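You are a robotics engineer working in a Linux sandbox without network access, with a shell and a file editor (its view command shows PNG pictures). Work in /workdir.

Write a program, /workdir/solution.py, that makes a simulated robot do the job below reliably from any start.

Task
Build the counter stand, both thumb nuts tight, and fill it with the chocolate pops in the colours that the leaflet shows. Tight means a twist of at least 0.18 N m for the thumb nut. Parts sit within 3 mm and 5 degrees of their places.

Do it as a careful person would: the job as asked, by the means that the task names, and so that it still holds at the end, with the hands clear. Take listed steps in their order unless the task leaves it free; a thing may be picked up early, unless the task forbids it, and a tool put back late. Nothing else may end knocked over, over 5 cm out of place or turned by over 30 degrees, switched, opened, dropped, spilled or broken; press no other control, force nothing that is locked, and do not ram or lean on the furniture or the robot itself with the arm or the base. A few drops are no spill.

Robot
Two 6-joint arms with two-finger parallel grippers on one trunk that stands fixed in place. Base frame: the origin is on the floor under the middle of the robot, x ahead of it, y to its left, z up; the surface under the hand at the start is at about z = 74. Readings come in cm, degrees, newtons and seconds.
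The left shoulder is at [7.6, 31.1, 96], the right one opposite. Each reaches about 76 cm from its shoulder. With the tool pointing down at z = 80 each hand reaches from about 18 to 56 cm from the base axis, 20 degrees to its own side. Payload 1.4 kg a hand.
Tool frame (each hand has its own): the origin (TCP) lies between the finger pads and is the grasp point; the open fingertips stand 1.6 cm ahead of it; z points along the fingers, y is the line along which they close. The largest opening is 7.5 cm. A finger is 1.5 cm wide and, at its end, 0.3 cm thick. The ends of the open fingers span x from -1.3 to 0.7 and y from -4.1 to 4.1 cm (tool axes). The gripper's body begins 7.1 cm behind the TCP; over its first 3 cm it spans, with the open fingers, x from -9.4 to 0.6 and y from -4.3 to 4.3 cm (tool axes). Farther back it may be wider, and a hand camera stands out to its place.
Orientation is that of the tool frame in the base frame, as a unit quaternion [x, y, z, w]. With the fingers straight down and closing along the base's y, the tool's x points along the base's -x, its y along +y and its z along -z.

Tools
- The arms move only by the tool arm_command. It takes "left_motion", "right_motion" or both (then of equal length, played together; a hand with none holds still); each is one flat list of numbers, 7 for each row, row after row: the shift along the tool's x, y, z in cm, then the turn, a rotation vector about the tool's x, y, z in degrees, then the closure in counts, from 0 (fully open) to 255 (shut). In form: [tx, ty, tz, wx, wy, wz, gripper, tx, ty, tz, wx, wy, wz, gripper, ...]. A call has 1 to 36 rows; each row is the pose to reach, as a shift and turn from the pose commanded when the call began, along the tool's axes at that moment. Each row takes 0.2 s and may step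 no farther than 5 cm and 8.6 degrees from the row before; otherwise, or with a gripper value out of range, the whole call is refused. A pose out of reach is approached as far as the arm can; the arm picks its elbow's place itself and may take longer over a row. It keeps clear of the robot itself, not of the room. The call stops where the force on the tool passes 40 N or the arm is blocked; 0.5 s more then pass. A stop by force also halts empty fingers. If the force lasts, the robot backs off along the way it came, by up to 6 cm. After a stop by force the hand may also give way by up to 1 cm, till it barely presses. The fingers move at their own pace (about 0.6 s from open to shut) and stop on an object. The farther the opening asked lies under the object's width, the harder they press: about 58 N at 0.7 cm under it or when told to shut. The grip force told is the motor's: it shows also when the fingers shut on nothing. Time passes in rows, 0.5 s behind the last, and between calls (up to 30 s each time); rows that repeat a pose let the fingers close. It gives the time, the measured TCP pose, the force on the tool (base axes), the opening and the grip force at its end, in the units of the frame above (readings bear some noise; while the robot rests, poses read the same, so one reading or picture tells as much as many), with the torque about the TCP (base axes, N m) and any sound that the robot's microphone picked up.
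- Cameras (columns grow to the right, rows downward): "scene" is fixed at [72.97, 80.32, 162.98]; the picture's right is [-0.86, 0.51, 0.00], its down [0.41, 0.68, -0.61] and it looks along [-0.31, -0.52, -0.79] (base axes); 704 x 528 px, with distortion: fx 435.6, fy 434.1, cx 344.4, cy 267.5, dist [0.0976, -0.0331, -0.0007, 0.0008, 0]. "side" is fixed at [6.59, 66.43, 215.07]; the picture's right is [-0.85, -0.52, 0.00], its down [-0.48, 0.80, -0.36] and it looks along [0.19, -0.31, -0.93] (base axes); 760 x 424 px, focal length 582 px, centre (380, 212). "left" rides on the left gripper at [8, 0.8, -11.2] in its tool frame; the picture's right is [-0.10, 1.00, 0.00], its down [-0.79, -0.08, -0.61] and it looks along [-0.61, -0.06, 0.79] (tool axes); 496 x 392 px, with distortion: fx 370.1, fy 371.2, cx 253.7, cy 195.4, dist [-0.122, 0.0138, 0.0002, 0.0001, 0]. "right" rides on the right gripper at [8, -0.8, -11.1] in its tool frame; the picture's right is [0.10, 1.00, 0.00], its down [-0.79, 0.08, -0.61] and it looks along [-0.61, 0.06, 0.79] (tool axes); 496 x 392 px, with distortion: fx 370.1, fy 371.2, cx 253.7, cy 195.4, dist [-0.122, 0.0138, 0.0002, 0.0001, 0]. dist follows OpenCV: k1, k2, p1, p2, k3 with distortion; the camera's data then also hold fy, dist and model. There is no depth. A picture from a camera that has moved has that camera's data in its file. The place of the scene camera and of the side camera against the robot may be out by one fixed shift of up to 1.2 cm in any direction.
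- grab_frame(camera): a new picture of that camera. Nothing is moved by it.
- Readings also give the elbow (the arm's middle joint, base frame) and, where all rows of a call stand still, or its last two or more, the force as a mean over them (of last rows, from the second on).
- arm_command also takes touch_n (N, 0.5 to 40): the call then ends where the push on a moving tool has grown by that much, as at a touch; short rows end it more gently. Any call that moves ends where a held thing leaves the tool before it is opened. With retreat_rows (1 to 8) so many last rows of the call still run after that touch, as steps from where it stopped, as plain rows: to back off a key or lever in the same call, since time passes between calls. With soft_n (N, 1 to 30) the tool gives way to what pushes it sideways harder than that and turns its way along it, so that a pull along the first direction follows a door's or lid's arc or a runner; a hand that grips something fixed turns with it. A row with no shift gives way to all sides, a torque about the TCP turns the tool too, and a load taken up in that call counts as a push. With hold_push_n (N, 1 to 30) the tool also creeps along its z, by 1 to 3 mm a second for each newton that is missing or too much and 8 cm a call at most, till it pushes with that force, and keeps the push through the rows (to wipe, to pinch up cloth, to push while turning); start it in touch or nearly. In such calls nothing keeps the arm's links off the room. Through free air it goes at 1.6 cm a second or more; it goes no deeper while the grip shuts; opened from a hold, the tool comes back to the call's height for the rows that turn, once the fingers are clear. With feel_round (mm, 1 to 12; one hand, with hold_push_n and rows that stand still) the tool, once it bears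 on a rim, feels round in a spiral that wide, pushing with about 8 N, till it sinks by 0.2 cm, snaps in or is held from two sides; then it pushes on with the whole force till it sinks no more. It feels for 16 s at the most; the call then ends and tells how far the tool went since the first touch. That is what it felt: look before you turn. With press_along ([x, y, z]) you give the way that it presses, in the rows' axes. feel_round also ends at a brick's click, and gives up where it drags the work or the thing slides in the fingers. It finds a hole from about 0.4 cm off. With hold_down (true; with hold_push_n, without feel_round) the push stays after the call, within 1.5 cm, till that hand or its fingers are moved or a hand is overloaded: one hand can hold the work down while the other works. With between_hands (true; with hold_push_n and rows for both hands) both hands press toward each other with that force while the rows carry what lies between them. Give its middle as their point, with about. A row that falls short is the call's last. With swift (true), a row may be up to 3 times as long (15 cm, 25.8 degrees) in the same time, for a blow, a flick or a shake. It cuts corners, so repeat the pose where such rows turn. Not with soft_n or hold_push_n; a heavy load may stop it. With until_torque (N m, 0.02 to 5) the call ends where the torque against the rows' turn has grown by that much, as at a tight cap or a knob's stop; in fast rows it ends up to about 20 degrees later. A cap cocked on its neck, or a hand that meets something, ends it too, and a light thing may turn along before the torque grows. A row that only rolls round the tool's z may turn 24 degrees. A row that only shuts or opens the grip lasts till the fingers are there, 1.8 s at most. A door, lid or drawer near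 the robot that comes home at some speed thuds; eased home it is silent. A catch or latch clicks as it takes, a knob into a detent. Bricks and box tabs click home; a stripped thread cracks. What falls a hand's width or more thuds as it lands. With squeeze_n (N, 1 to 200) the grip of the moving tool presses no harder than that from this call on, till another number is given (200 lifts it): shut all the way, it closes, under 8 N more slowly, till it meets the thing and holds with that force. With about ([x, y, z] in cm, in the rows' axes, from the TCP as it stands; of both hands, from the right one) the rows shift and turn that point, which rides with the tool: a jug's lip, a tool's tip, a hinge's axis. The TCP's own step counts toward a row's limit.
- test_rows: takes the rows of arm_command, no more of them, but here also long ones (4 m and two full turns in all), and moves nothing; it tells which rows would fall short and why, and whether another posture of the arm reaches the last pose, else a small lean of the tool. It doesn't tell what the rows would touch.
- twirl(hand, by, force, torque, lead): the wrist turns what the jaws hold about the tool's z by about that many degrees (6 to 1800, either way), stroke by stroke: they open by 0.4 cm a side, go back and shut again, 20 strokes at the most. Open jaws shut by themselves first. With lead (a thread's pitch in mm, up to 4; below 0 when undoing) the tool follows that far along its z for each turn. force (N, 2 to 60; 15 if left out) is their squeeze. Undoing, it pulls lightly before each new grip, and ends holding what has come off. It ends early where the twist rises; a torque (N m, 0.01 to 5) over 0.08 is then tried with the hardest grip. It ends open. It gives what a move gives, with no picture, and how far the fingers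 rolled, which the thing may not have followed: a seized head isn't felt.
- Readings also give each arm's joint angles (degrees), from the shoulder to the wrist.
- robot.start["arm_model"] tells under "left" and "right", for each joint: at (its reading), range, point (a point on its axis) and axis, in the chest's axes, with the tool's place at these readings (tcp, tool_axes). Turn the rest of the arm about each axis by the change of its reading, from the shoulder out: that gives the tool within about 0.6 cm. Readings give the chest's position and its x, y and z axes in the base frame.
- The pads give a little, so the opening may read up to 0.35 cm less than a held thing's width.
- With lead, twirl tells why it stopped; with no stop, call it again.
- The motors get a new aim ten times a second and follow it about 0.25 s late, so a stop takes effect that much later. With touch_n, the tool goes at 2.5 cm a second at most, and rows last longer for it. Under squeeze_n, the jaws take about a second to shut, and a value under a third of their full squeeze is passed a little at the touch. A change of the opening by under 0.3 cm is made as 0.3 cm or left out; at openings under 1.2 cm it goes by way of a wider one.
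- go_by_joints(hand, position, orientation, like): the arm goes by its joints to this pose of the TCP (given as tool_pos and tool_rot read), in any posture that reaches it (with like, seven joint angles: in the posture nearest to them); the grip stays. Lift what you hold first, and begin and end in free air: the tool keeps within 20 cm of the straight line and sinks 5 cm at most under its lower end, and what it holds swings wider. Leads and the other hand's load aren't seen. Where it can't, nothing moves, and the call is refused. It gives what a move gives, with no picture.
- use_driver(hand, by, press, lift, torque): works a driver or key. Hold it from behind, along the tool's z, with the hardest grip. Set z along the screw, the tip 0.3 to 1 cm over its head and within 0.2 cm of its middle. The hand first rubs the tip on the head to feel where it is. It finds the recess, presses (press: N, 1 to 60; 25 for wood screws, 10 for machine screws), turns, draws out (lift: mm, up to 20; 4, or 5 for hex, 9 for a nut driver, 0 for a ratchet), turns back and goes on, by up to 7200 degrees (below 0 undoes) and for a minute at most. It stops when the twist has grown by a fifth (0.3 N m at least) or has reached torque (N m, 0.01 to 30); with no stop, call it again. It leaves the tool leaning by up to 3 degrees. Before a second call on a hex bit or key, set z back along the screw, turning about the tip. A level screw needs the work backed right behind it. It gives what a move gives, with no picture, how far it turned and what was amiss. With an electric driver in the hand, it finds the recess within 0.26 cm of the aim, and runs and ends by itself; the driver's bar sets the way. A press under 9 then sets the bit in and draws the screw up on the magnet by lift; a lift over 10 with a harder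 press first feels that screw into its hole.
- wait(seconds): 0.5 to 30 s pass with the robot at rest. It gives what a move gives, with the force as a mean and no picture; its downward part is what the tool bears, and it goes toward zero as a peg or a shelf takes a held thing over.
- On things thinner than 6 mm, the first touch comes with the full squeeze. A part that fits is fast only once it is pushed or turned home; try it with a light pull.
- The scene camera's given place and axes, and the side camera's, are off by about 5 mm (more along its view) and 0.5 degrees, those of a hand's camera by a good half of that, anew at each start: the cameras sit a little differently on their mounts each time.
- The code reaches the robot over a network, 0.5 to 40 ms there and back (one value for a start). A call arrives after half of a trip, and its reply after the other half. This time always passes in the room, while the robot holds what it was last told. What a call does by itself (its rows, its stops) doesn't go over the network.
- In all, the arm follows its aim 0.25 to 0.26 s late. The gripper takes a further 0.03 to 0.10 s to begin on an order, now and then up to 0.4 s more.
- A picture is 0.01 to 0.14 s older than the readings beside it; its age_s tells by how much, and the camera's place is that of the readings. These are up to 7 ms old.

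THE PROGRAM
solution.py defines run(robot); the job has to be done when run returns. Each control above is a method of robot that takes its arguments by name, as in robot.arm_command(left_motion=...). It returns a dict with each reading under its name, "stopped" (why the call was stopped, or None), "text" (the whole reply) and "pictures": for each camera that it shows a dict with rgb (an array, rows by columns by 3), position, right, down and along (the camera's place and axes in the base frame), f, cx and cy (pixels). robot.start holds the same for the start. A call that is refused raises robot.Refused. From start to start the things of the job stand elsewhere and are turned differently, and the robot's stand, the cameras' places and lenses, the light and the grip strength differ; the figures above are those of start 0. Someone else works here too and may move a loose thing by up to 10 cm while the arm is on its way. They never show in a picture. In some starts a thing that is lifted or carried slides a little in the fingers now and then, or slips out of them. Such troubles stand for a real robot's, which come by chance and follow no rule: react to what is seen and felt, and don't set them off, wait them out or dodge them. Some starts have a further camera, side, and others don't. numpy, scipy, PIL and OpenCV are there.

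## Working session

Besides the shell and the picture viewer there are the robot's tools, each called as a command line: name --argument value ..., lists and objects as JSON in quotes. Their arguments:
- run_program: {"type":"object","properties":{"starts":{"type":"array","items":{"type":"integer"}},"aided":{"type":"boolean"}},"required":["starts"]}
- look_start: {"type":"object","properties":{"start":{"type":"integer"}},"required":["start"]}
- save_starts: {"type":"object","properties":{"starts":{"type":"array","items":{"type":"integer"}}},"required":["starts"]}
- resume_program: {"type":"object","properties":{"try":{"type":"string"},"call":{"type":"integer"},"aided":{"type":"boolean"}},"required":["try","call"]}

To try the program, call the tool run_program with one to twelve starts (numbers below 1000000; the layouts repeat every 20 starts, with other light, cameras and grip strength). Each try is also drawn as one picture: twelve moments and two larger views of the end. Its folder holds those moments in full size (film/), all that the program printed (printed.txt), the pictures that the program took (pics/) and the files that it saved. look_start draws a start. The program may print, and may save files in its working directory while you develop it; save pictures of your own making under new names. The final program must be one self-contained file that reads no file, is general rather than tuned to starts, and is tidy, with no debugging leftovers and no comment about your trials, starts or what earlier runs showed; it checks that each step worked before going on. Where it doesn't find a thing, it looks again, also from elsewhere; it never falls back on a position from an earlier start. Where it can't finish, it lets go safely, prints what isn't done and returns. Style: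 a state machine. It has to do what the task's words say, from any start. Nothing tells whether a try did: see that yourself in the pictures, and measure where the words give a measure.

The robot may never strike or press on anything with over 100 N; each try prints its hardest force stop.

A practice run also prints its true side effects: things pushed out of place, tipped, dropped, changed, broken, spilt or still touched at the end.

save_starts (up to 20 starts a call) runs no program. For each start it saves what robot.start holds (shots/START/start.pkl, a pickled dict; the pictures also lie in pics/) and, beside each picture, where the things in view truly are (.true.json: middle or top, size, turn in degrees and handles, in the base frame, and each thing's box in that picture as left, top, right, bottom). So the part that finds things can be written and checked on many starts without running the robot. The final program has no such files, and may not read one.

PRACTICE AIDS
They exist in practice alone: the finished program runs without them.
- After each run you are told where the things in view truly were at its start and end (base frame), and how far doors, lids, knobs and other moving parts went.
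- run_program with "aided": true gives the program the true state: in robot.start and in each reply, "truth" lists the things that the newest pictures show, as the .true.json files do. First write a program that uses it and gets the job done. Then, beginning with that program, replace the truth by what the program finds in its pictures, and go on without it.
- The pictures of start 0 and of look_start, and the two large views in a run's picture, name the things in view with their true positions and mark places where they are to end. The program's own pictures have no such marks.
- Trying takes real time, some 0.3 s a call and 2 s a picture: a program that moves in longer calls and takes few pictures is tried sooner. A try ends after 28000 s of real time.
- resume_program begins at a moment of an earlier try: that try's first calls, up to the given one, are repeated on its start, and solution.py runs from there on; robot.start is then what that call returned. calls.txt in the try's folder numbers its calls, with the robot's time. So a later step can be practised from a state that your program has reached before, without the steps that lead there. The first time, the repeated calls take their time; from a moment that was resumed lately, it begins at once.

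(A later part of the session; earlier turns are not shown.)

```bash
cd /workdir; cat src/p5.py
```

```text
# ------------------------------------------------------------------------------------ planning

# A place for a thing: its pose there, from how high above it the thing is lowered, and the turns
# about its axis with which it may sit there.
Place = namedtuple('Place', 'pose entry spins')
Plan = namedtuple('Plan', 'hand grip width target merit')
Drag = namedtuple('Drag', 'hand first shift')

ANY_SPIN = np.arange(0, 360, 10.0)
TILTS = np.concatenate([np.arange(-42, 43, 7.0), np.outer([-1, 1], [47, 50, 52, 54, 56, 59, 65]).ravel()])
SPARE_GAP, STROKE_GAP, RELEASE_GAP, BACK_OFF, HOVER = 1.3, 1.1, 0.8, 4.0, 2.0
STROKE_STEP, LEAN, HANDY_REACH = 5.0, 12, 65


def pinches(centres, closings, width, floor, lift, penalty=0.0, pad=(0, 0, 0.7)):
    """Tool poses that pinch at centres along closing directions, at all tilts about these directions.

    The tool rises by up to lift to keep its tips above the floor. Gives poses, widths and penalties.
    """
    centres, y = (np.repeat(v, len(TILTS), 0) for v in np.broadcast_arrays(centres, closings))
    down = unit(y * y[:, 2:] - EZ)
    z = (rot(y * np.resize(TILTS, len(y))[:, None]) @ down[..., None])[..., 0]
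    tools = along(centres, z, np.cross(y, z)) @ pose(p=-np.array(pad))
    tips = np.vstack([finger_corners(side, width + SPARE_GAP)[0] for side in (1, -1)])
    rise = np.maximum(floor - apply(tools, tips)[..., 2].min(1), 0) / -down[:, 2]
    keep = rise <= lift
    return shifted(tools, -down * rise[:, None])[keep], np.full(keep.sum(), width), (penalty + 3 * rise)[keep]


def leaning(directions, angle):
    return np.vstack([unit(directions + sign * np.tan(np.radians(angle)) * EZ) for sign in (1, -1)])


def pop_grips(T):
    ball, axis, around = T[:3, 3], T[:3, 2], heading(ANY_SPIN)
    sets = [pinches(ball, y[np.abs(y @ axis) < 0.66], 2 * BALL, TABLE + 0.3, 0.3, penalty, (0, 0, pad))
            for y, penalty, pad in ((around, 0, 0.7), (leaning(around, 8), 0.5, 0.7), (leaning(around, 15), 6, 1.1))]
    lengthwise = around[np.abs(around @ axis) > 0.7]
    over_stick = unit(lengthwise - 0.3 * np.sign(lengthwise @ axis)[:, None] * EZ)
    sets.append(pinches(ball, over_stick, 2 * BALL, TABLE + 0.27, 0.42, 10, (0, 0, 1.1)))
    across = unit(np.cross(axis, EZ)) * [[1], [-1]] if abs(axis[2]) < 0.9 else around @ T[:3, :3].T
    for down in (2.8, 3.6, 4.6, 5.6):
        tools, widths, penalties = pinches(ball - down * axis, across, 2 * STICK_RADIUS, TABLE + 0.25, 0.85, 5 + down)
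        free = clearance(place_spheres(tools, finger_spheres(2 * STICK_RADIUS)), [globe(ball, BALL)], 0) > 0.3
        sets.append((tools[free], widths[free], penalties[free]))
    return sets


def shelf_grips(T):
    across, slope = heading(ANY_SPIN) @ T[:3, :3].T, abs(T[2, 0])
    floor = max(T[2, 3] - SHELF_THICK / 2 - 2 * slope, TABLE + 0.28)
    edges = unit(across[[0, 18]] * [1, 1, 0.75])
    sets = [pinches(apply(T, [0, y, 0.2]), edges, 4.0, floor, 0.6 + slope, y * y) for y in (0, -1.5, 1.5, -3, 3)]
    return sets + [pinches(apply(T, [0, y, 1.6]), across, 1.4, T[2, 3] + 0.8, 0.4, 12) for y in SHELF_ROW[1:3]]


def round_grips(T, radius, half):
    axis, across = T[:3, 2], heading(ANY_SPIN) @ T[:3, :3].T
    level, centre = across[np.abs(across[:, 2]) < 0.2], T[:3, 3] + (half / 2 - 0.15) * axis * np.round(axis[2])
    floor = max(T[2, 3] - (half if abs(axis[2]) > 0.5 else radius), TABLE) + 0.28
    return [pinches(centre, level, 2 * radius, floor, 0.55),
            pinches(centre, level, 2 * radius, floor, 0.3, 12, (-0.2, 0, 1.35)),
            pinches(centre, leaning(level, 13), 2 * radius, floor, 0.7, 17, (-0.2, 0, 1.35))]


def grips(thing):
    """The ways to grip a thing: tool poses, gripped widths and penalties."""
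    if thing.kind in ROUND:
        sets = round_grips(thing.pose, *ROUND[thing.kind])
    else:
        sets = (shelf_grips if thing.kind == 'shelf' else pop_grips)(thing.pose)
    return [np.concatenate(column) for column in zip(*sets)]


def ease(margin):
    """The merit of a posture with this leeway."""
    return np.where(margin > 1, 10 * np.tanh(margin / 14), -np.inf)


class Planner:
    """Chooses grips, hands and resting places that keep clear of everything, and shuns grips tried in vain."""

    def __init__(self, rig):
        self.rig, self.joints = rig, rig.calibration.joints
        self.tried = []

    def tightness(self, hand, tools, gap, solids, least=0.2):
        """The merit of the clearance that the arm has through each row of tool poses."""
        q = self.joints(hand, tools)[0]
        room = np.empty(len(tools))
        for width in np.unique(gap):
            chosen = np.broadcast_to(gap, room.shape) == width
            room[chosen] = self.rig.room(hand, q[chosen], solids, width, NO_LOAD).min(1)
        return np.where(room > least, 12 * np.minimum(room, 0.7), -np.inf)

    def takes(self, hand, thing, solids, bold=False):
        """The grips with which a hand can take a thing, as its poses in the tool's frame, widths and merits.

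        Bold grips may be poor ones, or graze what is next to the thing.
        """
        tools, widths, penalties = grips(thing)
        for tool in self.tried:
            penalties = penalties + 12 * np.exp(-norm(twist_to(tool, tools) / np.repeat([30, 3], 3)) ** 2)
        ways = np.stack([tools, tools @ pose(p=-1.3 * EZ), tools @ pose(p=-2.6 * EZ), tools @ pose(p=-BACK_OFF * EZ),
                         shifted(tools, 2.5 * EZ)], 1)
        merits = ease(self.joints(hand, ways)[1].min(1)) - penalties
        fit = np.isfinite(merits)
        merits[fit] += self.tightness(hand, ways[fit], widths[fit] + SPARE_GAP, solids + thing.solids, 0.2 - 0.6 * bold)
        fit = np.isfinite(merits) if bold else merits > -16
        return inv(tools[fit]) @ thing.pose, widths[fit], merits[fit]

    def puts(self, hand, held, widths, merits, place, solids, least=0.2):
        """The best plan to put a thing at a place, for its poses in the tool's frame; or None."""
        targets = place.pose @ pose(rot(vec(0, 0, place.spins)))
        tools = (targets[None] @ inv(held)[:, None]).reshape(-1, 4, 4)
        which, spin = np.divmod(np.arange(len(tools)), len(targets))
        within = (self.joints(hand, tools)[1] > 1) & (np.abs(tools[:, 2, 1]) < 0.7)
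        tools, which, spin = tools[within], which[within], spin[within]
        ways = np.stack([tools, tools @ pose(p=-1.7 * EZ), tools @ pose(p=-3.4 * EZ),
                         shifted(tools, place.entry / 2 * EZ), shifted(tools, (place.entry + 2.5) * EZ)], 1)
        totals = merits[which] + 1.5 * ease(self.joints(hand, ways)[1].min(1)) - LEAN * (1 + tools[:, 2, 2])
        order = np.argsort(-totals + RNG.uniform(0, 2, len(totals)))[:np.isfinite(totals).sum()]
        best = None
        for first in range(0, min(len(order), 3000), 150):
            batch = order[first:first + 150]
            if best and best.merit > totals[batch].max() + 6:
                break
            final = totals[batch] + self.tightness(hand, ways[batch], widths[which[batch]] + RELEASE_GAP, solids, least)
            k = batch[final.argmax()]
            if final.max() > (best.merit if best else -np.inf):
                best = Plan(hand, held[which[k]], widths[which[k]], targets[spin[k]], final.max())
        return best

    def direct(self, thing, place, solids, later=()):
        """The best plan to take a thing and put it at a place in one grip; or None."""
        plans = []
        for hand in HANDS:
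            held, widths, merits = self.takes(hand, thing, solids + list(later))
            plans.append(len(held) and self.puts(hand, held, widths, merits, place, solids))
        return max(filter(None, plans), key=lambda plan: plan.merit, default=None)

    def can_take(self, thing, solids):
        return any(len(self.takes(hand, thing, solids)[0]) for hand in HANDS)

    def resting_places(self, kind, spots, solids):
        """Random places at which a small thing could be set down with room all round it."""
        for spot in RNG.permutation(spots):
            if kind in FLAVOURS:
                T = along(spot + BALL * EZ, -lying(RNG.uniform(-1, 1) * RNG.choice([75, 75, 180])))
            else:
                T = pose(p=spot + ROUND[kind][1] * EZ)
            spheres = place_spheres(T, spheres_of(kind))
            if clearance(spheres, solids, 0) > 2.4 and norm((spots - spheres[-1, :3])[:, :2]).min() < 1.5:
                yield Place(T, 0.5, ANY_SPIN)

    def relay(self, holds, kind, place, spots, solids, later):
        """The best plan to set a thing down where it can be taken to its place, with the solids that stand later.

        The holds are, by hand, the thing's poses in the tool's frame with widths and merits.
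        """
        plans = []
        for tried, rest in enumerate(self.resting_places(kind, spots, solids) if kind != 'shelf' else []):
            if tried > 150 or tried > 25 and sum(plan.merit > 0 for plan in plans) > 5:
                break
            firsts = [self.puts(hand, *(column[np.argsort(-hold[2])[:120]] for column in hold), rest, solids)
                      for hand, hold in holds.items() if len(hold[0])]
            first = max(filter(None, firsts), key=lambda plan: plan.merit, default=None)
            if first:
                second = self.direct(Thing(kind, rest.pose), place, solids, later)
                plans.append(first._replace(merit=0.3 * first.merit + (second.merit if second else -60)))
        return max(plans, key=lambda plan: plan.merit, default=None)

    def drag(self, thing, solids, count=4000):
        """The best stroke of shut fingertips that draws a far thing in, or swings its stick inward; or None."""
        hand = min(HANDS, key=lambda h: norm(shoulder(h) - thing.point))
        if norm((thing.point - shoulder(hand))[:2]) < HANDY_REACH:
            return None
        outward = bearing(thing.point - shoulder(hand))
        if thing.kind in FLAVOURS:
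            stick, radius = bearing(-thing.pose[:3, 2]), RNG.uniform(4, 6, (count, 1))
            swing = np.clip((outward - stick) % 360 - 180, -75, 75)
            if abs(swing) < 15:
                return None
            starts = radius * heading(stick - np.sign(swing) * RNG.uniform(12, 25, count))
            shifts, solids = radius * heading(stick + swing) - starts, solids + thing.solids[:1]
        else:
            starts, shifts = RNG.uniform(0.5, 3, (count, 1)) * heading(outward), np.tile(-6 * heading(outward), (count, 1))
        tilts = heading(RNG.normal(outward - 90, 15, count)) * RNG.uniform(35, 72, (count, 1))
        tools = along(thing.point + starts, -rot(tilts) @ EZ, RNG.normal(size=(count, 3))) @ pose(p=-1.6 * EZ)
        fit = self.joints(hand, tools)[1] > -5
        tools, shifts = shifted(tools[fit], vec(0, 0, [2])), shifts[fit]
        for _ in range(8):
            tools = shifted(tools, vec(0, 0, -clearance(place_spheres(tools, finger_spheres(SHUT)), thing.solids)))
        ways = shifted(tools[:, None], shifts[:, None] * np.array([[0], [0], [0.5], [1], [1]]) + vec(0, 0, [3, 0.3, 0.3, 0.3, 3]))
        merits = ease(self.joints(hand, ways)[1].min(1)) - 12 * apply(tools, 1.6 * EZ)[:, 2]
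        fit = np.isfinite(merits)
        merits[fit] += self.tightness(hand, ways[fit], SHUT, solids)
        return Drag(hand, tools[merits.argmax()], shifts[merits.argmax()]) if np.isfinite(merits).any() else None

    def stroke(self, centre, solids):
        """The hand, the first tool pose and the angle of a long clockwise stroke about a seated nut."""
        tools = pinches(centre + 0.1 * EZ, EY[None], NUT_WIDTH, centre[2] - NUT_HEIGHT / 2 + 0.45, 0.7, pad=(-0.2, 0, 0.9))[0]
        arcs = turned(tools[:, None], vec(0, 0, -np.arange(0, 720, STROKE_STEP)), centre)
        best = (0,)
        for hand in HANDS:
            q, margin = self.joints(hand, arcs)
            free = (margin > 7) & (self.joints(hand, arcs @ pose(p=-BACK_OFF * EZ))[1] > 1)
            free[free] = self.rig.room(hand, q[free], solids, NUT_WIDTH + STROKE_GAP, NO_LOAD) > 0.2
            for arc, runs in zip(arcs, (ndimage.label(row)[0] for row in free)):
                run = arc[runs == 1 + np.bincount(runs, minlength=2)[1:].argmax()]
                span = min((len(run) - 1) * STROKE_STEP, 220)
                merit = span * (1 - angle_between(arc[0, :3, 2], -EZ) / 120)
                best = (merit, hand, run[0], span) if merit > best[0] else best
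        if best[0] < 20:
            raise Setback('no hand has room to turn the nut')
        return best[1:]
```

```bash
cd /workdir; cat src/p4.py
```

```text
# ---------------------------------------------------------------------------- room and clearance

# A box or, if round, a cylinder about z, with half sizes and grown by a radius.
Solid = namedtuple('Solid', 'pose half radius round')
FAR = 4.0


class Unknown(Solid):
    """Room that things not yet found may take."""


def block(T, half_x, half_y, low, high):
    return Solid(T @ pose(p=[0, 0, (low + high) / 2]), np.array([half_x, half_y, (high - low) / 2]), 0, False)


def post(T, x, y, radius, low, high):
    return Solid(T @ pose(p=[x, y, (low + high) / 2]), np.array([radius, radius, (high - low) / 2]), 0, True)


def globe(centre, radius):
    return Solid(pose(p=centre), np.zeros(3), radius, False)


def solids_of(kind, T):
    if kind in FLAVOURS:
        return [globe(T[:3, 3], BALL + 0.05), post(T, 0, 0, STICK_RADIUS, -STICK, 0)]
    if kind in ROUND:
        radius, half = ROUND[kind]
        return [post(T, 0, 0, radius, -half, half)]
    if kind == 'shelf':
        return [block(T, 2, 14.8, -0.5, 0.5)] + [post(T, 0, y, 0.7, 0, 0.5 + SOCKET) for y in SHELF_ROW]
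    if kind == 'base':
        return ([block(T, 7, 15, 0, BASE_TOP)] + [post(T, -ROW_X, y, 0.7, 0, BASE_TOP + SOCKET) for y in BASE_ROW]
                + [post(T, ROW_X, y, 0.4, 0, ROD_TOP) for y in (ROD_Y, -ROD_Y)])
    if kind == 'leaflet':
        return [block(T @ PAGE @ pose(p=10 * EX), 10, 21.2, -1, 30)]
    if kind == 'rest':
        return [block(T, 0.6, 9.6, 0, 1.2)] + [block(T @ pose(p=y * EY), 2.5, 0.6, 0, 1.2) for y in (9, -9)]
    return [block(T, 4.8, 12.5, 0, 2.6)]


def spheres_of(kind):
    """Spheres that cover a thing while it is carried, in its own frame."""
    if kind == 'shelf':
        return np.vstack([grid([-1.1, 1.1], np.linspace(-14, 14, 19), [0], [1.1]), vec(0, SHELF_ROW, 1.5, 1.1)])
    if kind in FLAVOURS:
        return np.vstack([[0, 0, 0, BALL], vec(0, 0, np.linspace(-2, 0.3 - STICK, 6), 0.4)])
    return vec(0, 0, [-1.6, 0, 1.6], 1.45) if kind == 'pillar' else vec(0, 0, [0], 1.55)


class Thing:
    """Something on the table, and how well it was made out. A pop is whole if its stick was seen."""

    def __init__(self, kind, T, merit=1.0):
        self.kind, self.pose, self.merit, self.whole = kind, T, merit, True

    @property
    def point(self):
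        return self.pose[:3, 3]

    @property
    def solids(self):
        return solids_of(self.kind, self.pose)


def clearance(spheres, solids, floor=TABLE):
    """The least distance, up to FAR, of each set of spheres (..., n, 4) from the solids and the table."""
    rows = spheres.reshape(-1, 4)
    least = np.minimum(rows[:, 2] - rows[:, 3] - floor, FAR)
    low, high = rows[:, :3].T - rows[:, 3] - FAR, rows[:, :3].T + rows[:, 3] + FAR
    lowest, highest = low.min(1, initial=np.inf), high.max(1, initial=-np.inf)
    for solid in solids:
        centre, extent = solid.pose[:3, 3], np.abs(solid.pose[:3, :3]) @ solid.half + solid.radius
        if (centre + extent < lowest).any() or (centre - extent > highest).any():
            continue
        near = np.flatnonzero(low[2] < centre[2] + extent[2])
        for axis in (1, 0):
            near = near[(low[axis, near] < centre[axis] + extent[axis]) & (high[axis, near] > centre[axis] - extent[axis])]
        local = np.abs((rows[near, :3] - centre) @ solid.pose[:3, :3])
        out = vec(norm(local[:, :2]), local[:, 2]) - solid.half[1:] if solid.round else local - solid.half
        distance = norm(np.maximum(out, 0)) + np.minimum(out.max(1), 0) - solid.radius - rows[near, 3]
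        least[near] = np.minimum(least[near], distance)
    return least.reshape(spheres.shape[:-1]).min(-1)


def distance(point, solids):
    return clearance(np.append(point, 0)[None], solids, 0)


def in_sight(eyes, points, solids, spare=0.2):
    """Which eyes (n x 3) have a free line to which points (m x 3)."""
    steps = np.array([0.8, 1.3, 1.9, 2.6, 3.4, 4.3, 5.3, 6.4, 7.6, 9, 10.5, 12, 14, 16, 18, 20, 23, 26])
    lines = eyes[:, None] - points
    probes = points[:, None] + unit(lines)[:, :, None] * np.minimum(steps, norm(lines)[..., None])[..., None]
    return clearance(np.concatenate([probes, np.full(probes.shape[:-1] + (1,), spare)], -1), solids, 0) > 0


def place_spheres(T, spheres):
    centres = apply(T, spheres[:, :3])
    return np.concatenate([centres, np.broadcast_to(spheres[:, 3:], centres.shape[:-1] + (1,))], -1)


def finger_spheres(gap):
    rows = [(1.44, 0.16, -0.5, 0.52, 3), (0.8, 0.21, -0.95, 0.5, 3), (0, 0.27, -1.5, 0.45, 4),
            (-1, 0.35, -2.2, 0.4, 4), (-2.2, 0.52, -2.9, 0.2, 4), (-3.6, 0.8, -4.6, -0.1, 4), (-5.9, 1.2, -9.2, -0.4, 6)]
    return np.vstack([vec(np.linspace(back, front, count), side * (gap / 2 + radius), z, radius)
                      for z, radius, back, front, count in rows for side in (1, -1)])


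PALM_SPHERES = np.vstack([
    grid(np.linspace(-8.3, -0.5, 4), np.linspace(-3.3, 3.3, 4), [-8.2], [1.4]),
    vec(-4.4, 0, [-11, -14, -17], 3.2), [[-8, 0, -10, 2.2]], vec([0.5, 2.2, 3.9, 5.6], 0, -12, 0.9)])

# The slab under the shoulders, with the distance that the arms keep from it; the mast; the head.
ROBOT_BODY = [block(flat(-2, 0), 17, 42.6, 6, 12)._replace(radius=1.9), post(flat(-8, 0), 0, 0, 5, 0, 75),
              block(flat(-2, 0), 14, 14, 55, 80)]


def hand_spheres(hand, gap):
    camera = np.append(apply(camera_mount(hand), [0, 0, -1]), 1.8)
    return np.vstack([finger_spheres(gap), PALM_SPHERES, camera])


def link_spheres(hand, q):
    """Spheres over the upper arm (the first four), the forearm and the wrist."""
    frames = joint_frames(hand, q)
    return np.concatenate([
        place_spheres(frames[1], vec(0, 0, [0, 8, 16, 24], 4.8)),
        place_spheres(frames[2], vec([3, 9, 15, 20, 24.5], 0, 6, 4.2)),
        place_spheres(frames[3], vec([4, 7.4, 7.4], 0, [3, 4.5, 0], [3.5, 3.8, 3.5]))], -2)


# ------------------------------------------------------------------------------ driving the arms

OPEN, SHUT, NO_LOAD = 7.5, 0.4, np.zeros((0, 4))
PARKED = {hand: np.array([55.0 * SIDE[hand], -25, 15, 65, 0, 0]) for hand in HANDS}


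def closure(gap):
    """The gripper count that leaves this opening."""
    return int(np.clip(round(253 - gap / 0.0301), 0, 255)) if 0 < gap < OPEN else 255 * (gap <= 0)


def straight(A, B, step=0.5):
    """Poses on the straight way from A to B, both included."""
    twist = twist_to(A, B)
    count = int(max(norm(twist[3:]), norm(twist[:3]) / 3) / step) + 2
    return twisted(A, np.linspace(0, 1, count)[:, None] * twist)


def joint_line(stops, step=2.5):
    parts = [np.linspace(a, b, int(np.abs(b - a).max() / step) + 2)[1:] for a, b in zip(stops, stops[1:])]
    return np.vstack([stops[0]] + parts)


def effort(a, b):
    """About how many seconds it takes from one posture to another."""
    return norm((b - a) * [1.3, 1.2, 1.2, 0.8, 1, 1]) / 45


class Rig:
    """The two arms and their cameras, spoken to in true poses."""

    def __init__(self, robot):
        self.robot, self.reply, self.calibration = robot, robot.start, Calibration()
        self.aim = {hand: self.read_pose(hand) for hand in HANDS}
        self.grip = {hand: closure(self.gap(hand) + 0.1) for hand in HANDS}
        self.load = {hand: NO_LOAD for hand in HANDS}
        self.lenses, self.rested = {}, True

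    def read_pose(self, hand):
        return pose(Rotation.from_quat(self.reply[hand + '_tool_rot']).as_matrix(), self.reply[hand + '_tool_pos'])

    def q(self, hand):
        return inverse(hand, self.read_pose(hand))[0]

    def tool(self, hand):
        return self.calibration.tool(hand, self.q(hand))

    def posture(self, hand, T):
        return self.calibration.joints(hand, T)[0]

    def gap(self, hand):
        return self.reply[hand + '_finger_gap']

    def grip_force(self, hand):
        return self.reply[hand + '_gripper_force']

    def twist(self, hand):
        """The torque on the tool about the upright."""
        return self.reply[hand + '_moment'][2]

    def spheres(self, hand, q=None, gap=None, load=None):
        """Spheres over an arm and what it holds; by default as it stands now."""
        q = self.q(hand) if q is None else q
        own = [hand_spheres(hand, self.gap(hand) if gap is None else gap), self.load[hand] if load is None else load]
        return np.concatenate([link_spheres(hand, q), place_spheres(self.calibration.tool(hand, q), np.vstack(own))], -2)

    def arm_solids(self, hand, spare=1.5):
        """An arm as an obstacle to the other one."""
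        coarse = np.vstack([vec([0, -1.5, -2, -7, -2, -7], [0, 0, 3, 3, -3, -3], [0, -3, -7, -7, -7, -7], 3.5),
                            [[-4.4, 0, -13, 4], [8.5, 0, -12, 2], [3.5, 0, -12, 2]], self.load[hand]])
        spheres = np.vstack([link_spheres(hand, self.q(hand)), place_spheres(self.tool(hand), coarse)])
        return [globe(s[:3], s[3] + spare) for s in spheres]

    def room(self, hand, q, solids, gap=None, load=None):
        """The clearance of postures from the solids, the robot's body and the own upper arm."""
        if np.size(q) > 9000:
            return np.concatenate([self.room(hand, part, solids, gap, load) for part in np.array_split(q, np.size(q) // 4000)])
        spheres = self.spheres(hand, q, gap, load)
        own = norm(spheres[..., :3, None, :3] - spheres[..., None, 12:, :3]) - 5.5 - spheres[..., None, 12:, 3]
        return np.minimum(clearance(spheres[..., 2:, :], solids + ROBOT_BODY), own.min((-1, -2)))

    def send(self, hand, poses, **options):
        """Plays poses, as the arm reads them, one in each row. Tells whether all were played or a torque ended them."""
        for first in range(0, len(poses), 36):
            batch = poses[first:first + 36]
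            steps = inv(self.aim[hand]) @ batch
            rows = np.column_stack([steps[:, :3, 3], rotvec(steps[:, :3, :3]), np.full(len(batch), self.grip[hand])])
            self.reply = self.robot.arm_command(**{hand + '_motion': rows.ravel().tolist()}, **options)
            self.aim[hand], self.rested = batch[-1], False
            if self.reply['stopped']:
                self.resync(hand)
                if 'torque' in self.reply['stopped']:
                    return False
                raise Setback(self.reply['stopped'].split(';')[0])
        return True

    def follow(self, hand, path, pace=1.0, **options):
        """Moves through a dense path of postures at a share of the top speed, easing in and out."""
        poses = np.concatenate([self.aim[hand][None], forward(hand, path)])
        twists = twist_to(poses[:-1], poses[1:])
        swings = np.abs(np.diff(inverse(hand, poses)[0][:, :4], axis=0)).max(1)
        spans = np.max([norm(twists[:, 3:]) / 4.6, norm(twists[:, :3]) / 8, swings / 7], 0) + 1e-9
        marks = np.append(0, np.cumsum(spans))
        speed = np.ones(1)
        while len(speed) < 2 or speed.sum() * pace < marks[-1]:
            rows = np.arange(len(speed) + 1)
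            speed = np.minimum(1, 0.3 * (1 + np.minimum(rows, rows[::-1])))
        wanted = np.cumsum(speed) / speed.sum() * marks[-1]
        at = np.minimum(np.searchsorted(marks, wanted) - 1, len(spans) - 1)
        return self.send(hand, twisted(poses[at], twists[at] * ((wanted - marks[at]) / spans[at])[:, None]), **options)

    def resync(self, hand):
        """In free air, takes the arm's aim to be where the arm is."""
        self.aim[hand] = self.read_pose(hand)

    def aimed(self, hand):
        """The true pose that the arm is aiming at."""
        return self.calibration.tool(hand, inverse(hand, self.aim[hand])[0])

    def trace(self, hand, poses, pace=0.4, **options):
        return self.follow(hand, self.calibration.joints(hand, poses)[0], pace, **options)

    def slide(self, hand, T, pace=0.4, **options):
        """Moves the aim in a straight line to the true pose T."""
        return self.trace(hand, straight(self.aimed(hand), T)[1:], pace, **options)

    def settle(self, hand, T, points, tolerance, tries=8):
        """In free air, nudges the arm until the given points of the tool lie as they do at T."""
        for attempt in range(tries + 1):
            now = self.tool(hand)
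            miss = norm((apply(now, points) - apply(T, points)) * [1, 1, 0.4]).max()
            if miss < tolerance or attempt == tries:
                return miss
            self.resync(hand)
            self.slide(hand, twisted(now, twist_to(now, T) * (1 if attempt == 0 else 0.7)), 0.3)

    def set_gap(self, hand, gap, squeeze=200):
        self.grip[hand] = closure(gap)
        self.send(hand, self.aim[hand][None], squeeze_n=squeeze)
        return self.gap(hand)

    def route(self, hand, goal, solids):
        """A dense free path of postures from the present one to the goal, short and roomy; or None."""
        start = self.q(hand)
        groups = [[solid for solid in solids if isinstance(solid, Unknown) == unknown] for unknown in (False, True)]
        groups = [(group, self.room(hand, np.array([start, goal]), group)) for group in groups if group]

        def raised(q):
            T = self.calibration.tool(hand, q)
            inward = unit((shoulder(hand) - T[:3, 3]) * [1, 1, 0])
            shifts = np.array([up * EZ + back * inward for up in (4, 9, 16) for back in (0, 4, 10)])
            options, margin = self.calibration.joints(hand, shifted(T, shifts))
            return [[]] + [[option] for option in options[margin > 0]]

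        middles = RNG.uniform([-25, -35, -35, 0, -30, -30], [25, 25, 35, 85, 30, 30], (12, 6))
        middles[:, [0, 5]] += (start + goal)[[0, 5]] / 2
        middles = [[]] + [[q] for q in np.clip(middles, JOINT_LOW + 3, JOINT_HIGH - 3)]
        routes = [[start] + a + m + b + [goal] for a in raised(start) for m in middles for b in raised(goal)]
        lengths = [sum(effort(a, b) + 0.2 for a, b in zip(stops, stops[1:])) for stops in routes]
        tips, known = self.calibration.tool(hand, np.array([start, goal]))[:, :3, 3], {}

        def spare(a, b):
            """The least clearance on a leg, apart from what is owed to the tightness of the ends."""
            key = a.tobytes() + b.tobytes()
            if key not in known:
                path = joint_line([a, b], 1.8)
                away = norm(self.calibration.tool(hand, path)[:, None, :3, 3] - tips)
                rooms = [(self.room(hand, path, group), (ends - 0.15 + 0.2 * away).min(1)) for group, ends in groups]
                known[key] = min(room[room < owed].min(initial=FAR) for room, owed in rooms)
            return known[key]

        best, cheapest = None, np.inf
        for length, stops in sorted(zip(lengths, routes), key=lambda pair: pair[0]):
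            least = FAR
            for a, b in zip(stops, stops[1:]):
                if least > 0.7 and length + (FAR - least) ** 2 < cheapest:
                    least = min(least, spare(a, b))
            if least > 0.7 and length + (FAR - least) ** 2 < cheapest:
                best, cheapest = joint_line(stops), length + (FAR - least) ** 2
        return best

    def reach(self, hand, goal, solids, pace=1.0, apart=2.0):
        """Goes to a posture through free air, if there is a way; the other arm makes room if it is not so far apart."""
        other = OTHER[hand]

        def way(least):
            free = clearance(self.spheres(hand, goal), self.arm_solids(other, least), 0) > 0
            return self.route(hand, goal, solids + self.arm_solids(other)) if free else None

        path = way(apart)
        if path is None:
            if not len(self.load[other]) and effort(self.q(other), PARKED[other]) > 0.2:
                self.go_along(other, self.route(other, PARKED[other], solids + self.arm_solids(hand)))
            path = way(2.0)
        return self.go_along(hand, path, pace)

    def travel(self, hand, goal, solids, pace=1.0):
        """Goes to a posture with room to work, if need be by way of the parked one."""
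        if not self.reach(hand, goal, solids, pace, 7):
            if not all(self.reach(hand, q, solids, pace, 7) for q in (PARKED[hand], goal)):
                raise Setback('no free way for the %s arm' % hand)

    def park(self, hand, solids):
        if effort(self.q(hand), PARKED[hand]) > 0.2:
            self.travel(hand, PARKED[hand], solids)

    def go_along(self, hand, path, pace=1.0):
        if path is None:
            return False
        self.resync(hand)
        return self.follow(hand, path[1:], pace)

    def rest(self):
        """Lets the arms come to rest, if they have just moved."""
        if not self.rested:
            self.reply, self.rested = self.robot.wait(seconds=0.5), True

    def picture(self, hand):
        self.rest()
        data = self.robot.grab_frame(camera=hand)['pictures'][hand]
        lens = self.lenses.setdefault(hand, Lens(data))
        lens.learn_table(data['rgb'])
        q, model = self.q(hand), self.calibration
        picture = Picture(data['rgb'], lens, hand, q, self.gap(hand), model.camera(hand, q), model.camera_doubt(hand, q))
        arm = self.spheres(OTHER[hand], load=NO_LOAD)
        local = apply(inv(picture.camera), arm[:, :3])
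        picture.blockers = arm[(np.abs(local[:, :2]) < [0.9, 0.72] * local[:, 2:] + 1.5 * arm[:, 3:] + 1).all(1)]
        return picture

    def viewpoints(self, hand, target, near, far, lowest=25, count=3000):
        """Random postures in which the camera has the target in the free top of its picture."""
        rise = np.arcsin(RNG.uniform(np.sin(np.radians(lowest)), 1, count))
        back = heading(RNG.uniform(0, 360, count)) * np.cos(rise)[:, None] + EZ * np.sin(rise)[:, None]
        cameras = along(target + back * RNG.uniform(near, far, (count, 1)), -back, RNG.normal(size=(count, 3)))
        cameras = cameras @ pose(rot(vec(RNG.uniform(-17, -11, count), RNG.uniform(-10, 10, count), 0)))
        q, margin = self.calibration.joints(hand, cameras @ inv(self.calibration.lens(hand)))
        easy = (margin > 4) & (np.abs(q[:, 0]) < 78)
        return q[easy], cameras[easy]
```

```bash
cd /workdir; cat src/p6.py; cat dev/lg.py; cat dev/show.py; cat dev/x9.py
```

```text
# ------------------------------------------------------------------------------------ the scene

class Scene:
    """What is known of the table, and the looking that it takes to know it."""

    def __init__(self, rig):
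        self.rig, self.calibration = rig, rig.calibration
        self.leaflet, self.fixtures, self.loose, self.spots = None, [], [], np.zeros((0, 3))
        self.mounted = {}
        self.pictures = []

    @property
    def stand(self):
        return self.calibration.stand

    @property
    def built(self):
        """The things that are on the stand."""
        return [Thing(thing.kind, self.stand @ thing.pose) for thing in self.mounted.values()]

    @property
    def stand_shape(self):
        shape, threads = list(BASE_SHAPE), dict(THREADS)
        for slot, thing in self.mounted.items():
            if slot.kind == 'shelf':
                shape += placed(SHELF_SHAPE, thing.pose)
            if slot.kind == 'nut':
                del threads[slot.y]
        return shape + list(threads.values())

    def solids(self, but=None):
        """All that stands in the way, but for one loose thing or the thing in one slot."""
        things = self.fixtures + [thing for slot, thing in zip(self.mounted, self.built) if slot != but] + self.loose
        base = solids_of('base', self.stand) if self.calibration.places else []
        return base + [solid for thing in things if thing is not but for solid in thing.solids]

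    def unexplored(self):
        """The known solids, and all the room that things not yet found may take."""
        low = [Unknown(*block(flat(60, 20), 60, 100, -60, 12))]
        if self.leaflet is not None:
            return low + self.solids() + [block(self.leaflet @ PAGE @ pose(p=30 * EX), 20, 100, -10, 42)]
        front = self.stand[0, 3] + 14 if self.calibration.places else 50
        return low + [Unknown(*block(flat(front, 20) @ PAGE @ pose(p=40 * EX), 40, 100, -40, 32))]

    def look(self, hand, held=None, roughly=False):
        picture = self.rig.picture(hand)
        if self.calibration.places:
            self.register(picture, held, roughly)
        return picture

    def register(self, picture, held=None, roughly=False):
        """Fits a picture to the stand, which also improves the calibration.

        For work at the stand, held lists what is in the hands; a small part of the stand will do then.
        """
        stand, camera, doubt, free = self.stand, picture.camera, picture.doubt, picture.free
        sigma = np.sqrt(np.diag(doubt))
        reach = 3 + 14 * norm(sigma[:3]) + 28 * norm(sigma[3:])
        unsure = roughly and reach > 22
        if unsure:
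            picture.camera = aim_at_stand(picture, self.stand_shape, stand)
        picture.free = picture.apart_from([thing for thing in self.built if thing.kind != 'shelf'] + (held or []))
        seen, weight, agree = fit_camera(picture, self.stand_shape, stand, min(reach, 22))
        picture.free, count, share = free, agree.sum(), agree.sum() / max(len(agree), 1)
        if unsure:
            ends = picture.sees(apply(stand, grid([-5, 0, 5], [-16, 16], [1]))).reshape(3, 2).any(0).all()
            good = ends and count >= 50 and share > 0.6
        else:
            good = count >= 50 and share > 0.45 or held is not None and share > 0.35 and count >= max(4 / share ** 3, 12)
        if not good:
            picture.camera, picture.doubt = camera, doubt
            return False
        picture.on_stand = inv(stand) @ picture.camera
        self.calibration.add_sight(picture.hand, picture.q, seen, weight)
        picture.camera = self.stand @ picture.on_stand
        return True

    def update(self, pictures):
        """Brings the cameras of pictures in line with the latest calibration."""
        for p in pictures:
            if p.on_stand is None:
                p.camera, p.doubt = self.calibration.camera(p.hand, p.q), self.calibration.camera_doubt(p.hand, p.q)
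            else:
                p.camera = self.stand @ p.on_stand
        return pictures

    def go_to_best(self, hand, postures, merits, solids):
        """Goes to the best of the postures that is free, if there is one."""
        ranked = postures[np.argsort(-merits)[:np.isfinite(merits).sum()]][:600]
        return any(self.rig.reach(hand, q, solids) for q in ranked[self.rig.room(hand, ranked, solids) > 1.5][:40:8])

    def look_from(self, hand, postures, merits, solids, roughly=False):
        if not self.go_to_best(hand, postures, merits, solids):
            raise Setback('no place to look from')
        return self.look(hand, roughly=roughly)

    def share_in_view(self, hand, cameras, points):
        """Which points each camera pose would have in the free part of its picture."""
        lens, local = self.rig.lenses[hand], apply(inv(cameras), points)
        free = open_view(lens, hand, round(self.rig.gap(hand), 1))
        return (sample(free, lens.project(local)) > 0.9) & (local[..., 2] > 5)

    def measure_fingers(self, hand):
        """Learns from the open fingertips how the camera sits on the hand."""
        self.rig.set_gap(hand, OPEN)
        picture = self.rig.picture(hand)
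        picture.camera, picture.doubt = camera_mount(hand), spread(Calibration.SIGMA[19:])
        picture.free, picture.blockers = np.ones_like(picture.free), picture.blockers[:0]
        seen, weight, agree = fit_camera(picture, FINGERTIP_SHAPE, np.eye(4), 20)
        if agree.mean() > 0.45:
            weight = weight @ np.linalg.inv(np.eye(6) + spread([0.1] * 3, [0.05] * 3) @ weight)
            self.calibration.finger_sights[hand].append((twist_to(camera_mount(hand), seen), weight))
        self.rig.set_gap(hand, SHUT)

    def base_views(self, hand, T, near):
        """Postures that look at a base at T, with merits for seeing all of it from above."""
        postures, cameras = self.rig.viewpoints(hand, apply(T, 2 * EZ), near, 48, 40)
        whole = self.share_in_view(hand, cameras, apply(T, grid([-9, 0, 9], [-18, -6, 6, 18], [2]))).mean(1)
        return postures, whole + unit(cameras[:, :3, 3] - T[:3, 3])[:, 2]

    def find_stand(self, hands=HANDS):
        """Looks over the table until a picture shows the base well."""
        model = self.calibration
        guess = self.stand if model.places else flat(46, 20)
        for attempt in range(12):
            hand = min(hands, key=lambda h: norm(shoulder(h) - guess[:3, 3]))
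            postures, merits = self.base_views(hand, guess, 40)
            merits = 10 * merits - effort(self.rig.q(hand), postures)
            picture = self.look_from(hand, postures, merits, self.unexplored(), True)
            if picture.on_stand is not None:
                return
            score, T = match_stand([picture], Overhead([15, -50], [85, 90], 0.5))
            if score > 0.6:
                if model.places and T[:3, 0] @ self.stand[:3, 0] < 0:
                    T = T @ pose(rot(180 * EZ))
                turn = (bearing(T[:3, 0]) - model.places[-1][2] + 180) % 360 - 180 if model.places else bearing(T[:3, 0])
                model.new_place(20, np.array([T[0, 3], T[1, 3], turn + (model.places[-1][2] if model.places else 0)]))
                picture.doubt = picture.doubt + spread([0.1, 0.1, 2], [1, 1, 0.1])
                if self.register(picture, roughly=True):
                    return
                del model.places[-1], model.drifts[-1]
            guess = T if score > 0.3 and attempt % 3 != 2 else flat(*RNG.uniform([36, -15], [54, 55]))
        raise Setback('the base of the stand was not found')

    def calibrate(self, hand, count=6):
        """Views of the base from postures that differ widely."""
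        for _ in range(count + 6):
            done = [s.q for s in self.calibration.sights if s.hand == hand]
            if len(done) >= count:
                return
            postures, merits = self.base_views(hand, self.stand, 27 if len(done) > 1 else 38)
            novelty = np.min([norm((postures - q) * [0, 1, 1, 1, 1, 0.6]) for q in done], 0) if done else 0
            merits = novelty - 14 * effort(self.rig.q(hand), postures) + (50 if len(done) > 1 else 200) * merits
            self.pictures.append(self.look_from(hand, postures, merits, self.unexplored(), True))
        raise Setback('the %s camera could not make out the base' % hand)

    def cells(self):
        """Points all over the part of the table that the arms can reach."""
        cells = grid(np.arange(-22, 31, 3), np.arange(-60, 61, 3), [TABLE + 1.5]) + self.stand[:3, 3] * [1, 1, 0]
        return cells[np.min([norm((cells - shoulder(hand))[:, :2]) for hand in HANDS], 0) < 76]

    def sweep(self, cells, times=2):
        """Takes more pictures until the cells have been seen well so many times."""
        def shown(hand, cameras):
            lines = cameras[:, None, :3, 3] - cells
            return self.share_in_view(hand, cameras, cells) & (norm(lines) < 58) & (unit(lines)[..., 2] > 0.55)

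        solids = self.unexplored()
        need = times - sum((shown(p.hand, p.camera[None])[0] for p in self.pictures), np.zeros(len(cells)))
        for _ in range(30):
            if (need > 0).mean() < 0.01:
                return
            options = []
            for hand in HANDS:
                targets = cells[RNG.choice(np.flatnonzero(need > 0), 1500)]
                postures, cameras = self.rig.viewpoints(hand, targets, 30, 50, 40, 1500)
                free = self.rig.room(hand, postures, solids) > 1.5
                gains = shown(hand, cameras[free]) @ np.clip(need, 0, 2)
                options.append((hand, postures[free], gains / (3 + effort(self.rig.q(hand), postures[free]))))
            hand, postures, merits = max(options, key=lambda option: option[2].max(initial=0))
            if merits.max(initial=0) < 0.002 * len(cells):
                return
            self.pictures.append(self.look_from(hand, postures, merits, solids))
            need -= shown(hand, self.pictures[-1].camera[None])[0]

    def close_look(self, points, near, solids, hands=HANDS, facing=EZ, earlier=()):
        """A picture of some points from nearby, from about the facing direction and unlike earlier ones."""
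        centre, options = points.mean(0), []
        for hand in hands:
            postures, cameras = self.rig.viewpoints(hand, centre, near, 50, 15)
            eyes = cameras[:, :3, 3]
            shown = self.share_in_view(hand, cameras, points) & in_sight(eyes, points, solids)
            novelty = np.min([np.minimum(angle_between(eyes - centre, p.eye - centre), 40) for p in earlier] or [0], 0)
            merits = (60 * shown.mean(1) - norm(eyes - centre) - angle_between(eyes - centre, facing) / 4 + novelty / 2
                      - 2 * effort(self.rig.q(hand), postures))
            options.append((hand, postures, np.where(self.rig.room(hand, postures, self.unexplored()) > 1.5, merits, -np.inf)))
        return self.look_from(*max(options, key=lambda option: option[2].max(initial=-np.inf)), self.unexplored())

    def find_fixtures(self, view):
        """The leaflet and the drying blocks."""
        pictures = self.pictures
        score, T = match_leaflet(pictures, view)
        if score < 0.5:
            raise Setback('the leaflet was not found')
        showing = nearest_views(pictures, apply(T, 15 * EY), 3) + nearest_views(pictures, apply(T, -15 * EY), 3)
        self.leaflet = fit_thing(showing, SHAPES['leaflet'], T, spread([0.1, 0.1, 2], [1, 1, 0.1]), 12).pose
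        self.fixtures = [Thing('leaflet', self.leaflet)] + [thing for thing in self.fixtures if thing.kind == 'rest']
        for T in match_box(pictures, view, lambda p: p.colour('paper'), 4.8, 12.5, 2.6, 3):
            fit = fit_thing(nearest_views(pictures, T[:3, 3]), SHAPES['block'], T, spread([0.1, 0.1, 3], [0.8, 0.8, 0.1]), 10)
            if agreement(fit) > 0.4:
                self.fixtures.append(Thing('block', fit.pose))

    def find_shelf(self, view):
        """The loose shelf, and the rest on which it lies."""
        for T in match_box(self.pictures, view, woodwork, 2, 14.8, 2.2, 2):
            if distance(apply(T, EZ), solids_of('base', self.stand)) > 0:
                fit = fit_thing(nearest_views(self.pictures, T[:3, 3]), SHELF_SHAPE, shifted(T, 1.7 * EZ),
                                spread([2, 6, 3], [0.8, 0.8, 0.5]), 10)
                if agreement(fit) > 0.3:
                    self.loose.append(Thing('shelf', fit.pose))
                    if not any(thing.kind == 'rest' for thing in self.fixtures):
                        self.fixtures.append(Thing('rest', flat(*fit.pose[:2, 3], bearing(fit.pose[:3, 0]))))
                    return

    def take_stock(self):
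        """Makes out everything that lies about from the pictures, and looks closer at what is doubtful."""
        view, self.loose = Overhead(self.stand[:2, 3] - [26, 64], self.stand[:2, 3] + [34, 64]), []
        self.update(self.pictures)
        self.find_fixtures(view)
        if not any(thing.kind == 'shelf' for thing in self.built):
            self.find_shelf(view)
        large = self.solids()
        small = spot(self.pictures, view, large, self.leaflet)
        doubtful = [thing for thing in small if thing.merit < 0.5 or not thing.whole or thing.point[2] > TABLE + 3]
        for thing in doubtful:
            for _ in range(2):
                around = thing.point + 5 * heading(np.arange(0, 360, 60)) * (thing.kind in FLAVOURS) + EZ
                self.pictures.append(self.close_look(around, 22, large, earlier=self.pictures[-1:]))
        self.loose += spot(self.update(self.pictures), view, large, self.leaflet) if doubtful else small
        table, seen = view.lay(self.pictures, lambda p: p.colour('table'), 0)
        bare = ndimage.distance_transform_edt((table[..., 0] > 0.45) & (seen > 0.1)) * view.step > 2.5
        self.spots = view.points(0)[::3, ::3][bare[::3, ::3]]

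    def read_leaflet(self):
        """The flavours that the leaflet's view from above shows, for the shelf's sockets and then the base's."""
        dots = DIAGRAM_SCALE * np.vstack([vec(ROW_X, SHELF_ROW, 0), vec(-ROW_X, BASE_ROW, 0)])
        T, pictures, readings = self.leaflet @ DIAGRAM, [], []
        for _ in range(5):
            frame = apply(T, grid([-3.5, 3.5], [-6, 0, 6], [0.5]))
            pictures.append(self.close_look(frame, 20, self.solids(), facing=T[:3, 2], earlier=pictures))
            readings.append(read_dots(pictures[-1], T, dots))
            if readings[-1] and readings.count(readings[-1]) > 1:
                return readings[-1]
        raise Setback('the leaflet could not be read')
from lib import *
import io
class _U(pickle.Unpickler):
    def find_class(s,m,n): return ValueError if n=='Refused' else super().find_class(m,n)
    def persistent_load(s,n): return None if n in('REC','PIC') else Calibration.Sight if n=='Sight' else globals()[n]
def unsnap(run,n): return _U(open('/workdir/runs/%s/s%04d.pkl'%(run,n),'rb')).load()
def log(run): return pickle.load(open('/workdir/runs/%s/log.pkl'%run,'rb'))
def pic(L,n,rig,off=0):
    """picture of call n with the calibration of rig"""
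    n-=off;h=L[n][1]['camera'];d=dict(L[n][2]['pictures'][h]);d['rgb']=cv2.imdecode(d['rgb'],1)
    m=n
    while h+'_tool_pos' not in L[m][2]: m-=1
    rig.reply=L[m][2];rig.rested=True
    class R:
        def grab_frame(s,camera): return {'pictures':{h:d}}
    rig.robot=R();return rig.picture(h)
def crop(p,items,centre,half=2.5,size=400):
    u=p.project(centre[None])[0];r=half*p.lens.focal[0]/((centre-p.eye)@p.camera[:3,2]);Z=size/(2*r)
    M=np.array([[Z,0,size/2-Z*u[0]],[0,Z,size/2-Z*u[1]]]);im=cv2.warpAffine(bgr(p),M,(size,size),flags=cv2.INTER_CUBIC)
    for shape,T,col in items:
        for piece in shape:
            P,N=outline(piece,T,p.eye)
            for v in p.project(P[p.sees(P)]): cv2.circle(im,tuple(int(x) for x in (M@[*v,1])*16),18,col,-1,cv2.LINE_AA,4)
    return im
def snaps(run): return sorted(int(f[-8:-4]) for f in glob.glob('/workdir/runs/%s/s0*.pkl'%run))
import sys,glob,cv2
from mont import mont
F=[]
for a in sys.argv[3:]:
    r,p=a.split(':');
    for q in p.split(','): F+=sorted(glob.glob('/workdir/runs/%s/d%04d_*.jpg'%(r,int(q))))
mont([cv2.imread(f) for f in F],int(sys.argv[1]),'/workdir/v/a.png',float(sys.argv[2]),[f[-26:-4] for f in F])
def _state(name):
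    def before(j):
        REC.mark=REC.n
        if REC.clock>MAXT: raise Abort
        say('STATE',name,j.slot and (j.slot.kind,j.slot.x,float(j.slot.y)));snap(j,j.rig)
        if name=='drag': say('PLAN drag',j.thing.kind,j.thing.point,j.plan.shift,'tilt %.0f'%angle_between(j.plan.first[:3,2],-EZ))
        if name=='pick': say('PLAN',j.thing.kind,j.thing.point,j.plan.hand,float(j.plan.merit),'relay' if j.resting else '','w',j.plan.width,'tilt %.0f'%angle_between((j.thing.pose@inv(j.plan.grip))[:3,2],-EZ),'%.0f'%angle_between((j.plan.target@inv(j.plan.grip))[:3,2],-EZ))
    def after(r,m,j):
        if name=='survey': say('STOCK',[(t.kind,t.point.round(1).tolist(),round(float(t.merit),2)) for t in j.scene.loose],len(j.scene.spots),[t.kind for t in j.endangered],''.join(s.kind[0] for s in j.slots))
    wrap(Job,name,after,before);getattr(Job,name).__name__=name
for _n in 'survey drag pick set_down put put_aside screw recover check finish'.split(): _state(_n)
wrap(Job,'seen_at',lambda r,m,j,slot,seat,P:say('SEEN',slot.kind,r[0].point-seat[:3,3],'tilt %.1f'%angle_between(r[0].pose[:3,2],EZ),float(r[0].merit),bool(r[1]),'TRUE',tell(slot.kind,r[0].point-2.95*EZ*(slot.kind in FLAVOURS))))
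def _route(r,m,g,h,goal,solids):
    if r is None: say('NOROUTE',h,g.q(h),goal,g.room(h,np.array([g.q(h),goal]),solids));_P(open('route%04d.pkl'%REC.n,'wb')).dump((h,goal,solids,{k:v for k,v in g.reply.items() if k!='pictures'},g.load,g.calibration))
wrap(Rig,'route',_route)
def _true(H):
    T=inv(H.scene.stand)@H.rig.tool(H.hold.hand)@H.hold.grip;c=apply(T,-2.95*EZ*(H.hold.kind in FLAVOURS));return c,'%.1f'%angle_between(T[:3,2],EZ),'TRUE',tell(H.hold.kind,c)
wrap(Hands,'measure',lambda r,m,H,P:say(' MEAS',*_true(H)))
wrap(Hands,'lower',lambda r,m,H,goal,mouth,*a:say('LOWER',H.hold.kind,float(r),'mouth',float(mouth),twist_to(H.rig.tool(H.hold.hand),goal),*_true(H)))
wrap(Hands,'station_watcher',lambda r,m,H,o:say(' WATCH',bool(crosswise(H.rig.calibration.camera(OTHER[H.hold.hand],H.rig.q(OTHER[H.hold.hand]))[:3,3],o,H.held_pose()[:3,3]).min()>.5)))
wrap(Hands,'in_socket',lambda r,m,H,s:say('INSOCK',bool(r)))
wrap(Hands,'rub',lambda r,m,H,g:say('RUB',r,*_true(H)))
wrap(Hands,'nut_height',lambda r,m,H,h,slot:say(' NUT',float(r),tell('nut',np.array(slot[1:4]))))
wrap(Hands,'wind',lambda r,m,H,h,first,c,span,p,i:say(' WIND',r,h,span,'tilt %.0f'%angle_between(first[:3,2],-EZ)))
wrap(Rig,'trace',lambda r,m,g,h,P,*a,**k:'until_torque' in k and say('  turn',twist_to(g.tool(h),P[-1]),'F',np.array(g.reply[h+'_wrist_force']).round(0),'Mz',g.twist(h),'gap',g.gap(h),g.reply[h+'_gripper_force']))
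_print=print
def print(*a,**k):
    _print(*a,**k)
    if 'file' not in k:
        say('PRINT',*a);e=sys.exc_info()[1]
        if e is not None and not isinstance(e,Setback): say(traceback.format_exc())
        if sum(JOB.setbacks.values())>=MAXSET or REC.clock>MAXT: raise Abort
MAXSET=9;MAXT=3000
RESUME=None
MODE='all'
def body(robot):
    if RESUME: j=unsnap(*RESUME[:2]);j.rig.reply=robot.start;j.run(getattr(j,RESUME[2]))
    else:
        j=Job(robot)
        if MODE=='pops':
            f=Job.survey
            def survey(j):
                r=f(j);j.slots=[s for s in j.slots if s.x<0];return r
            Job.survey=survey
        j.run(j.start)
def run(robot): harness(robot,body)
```

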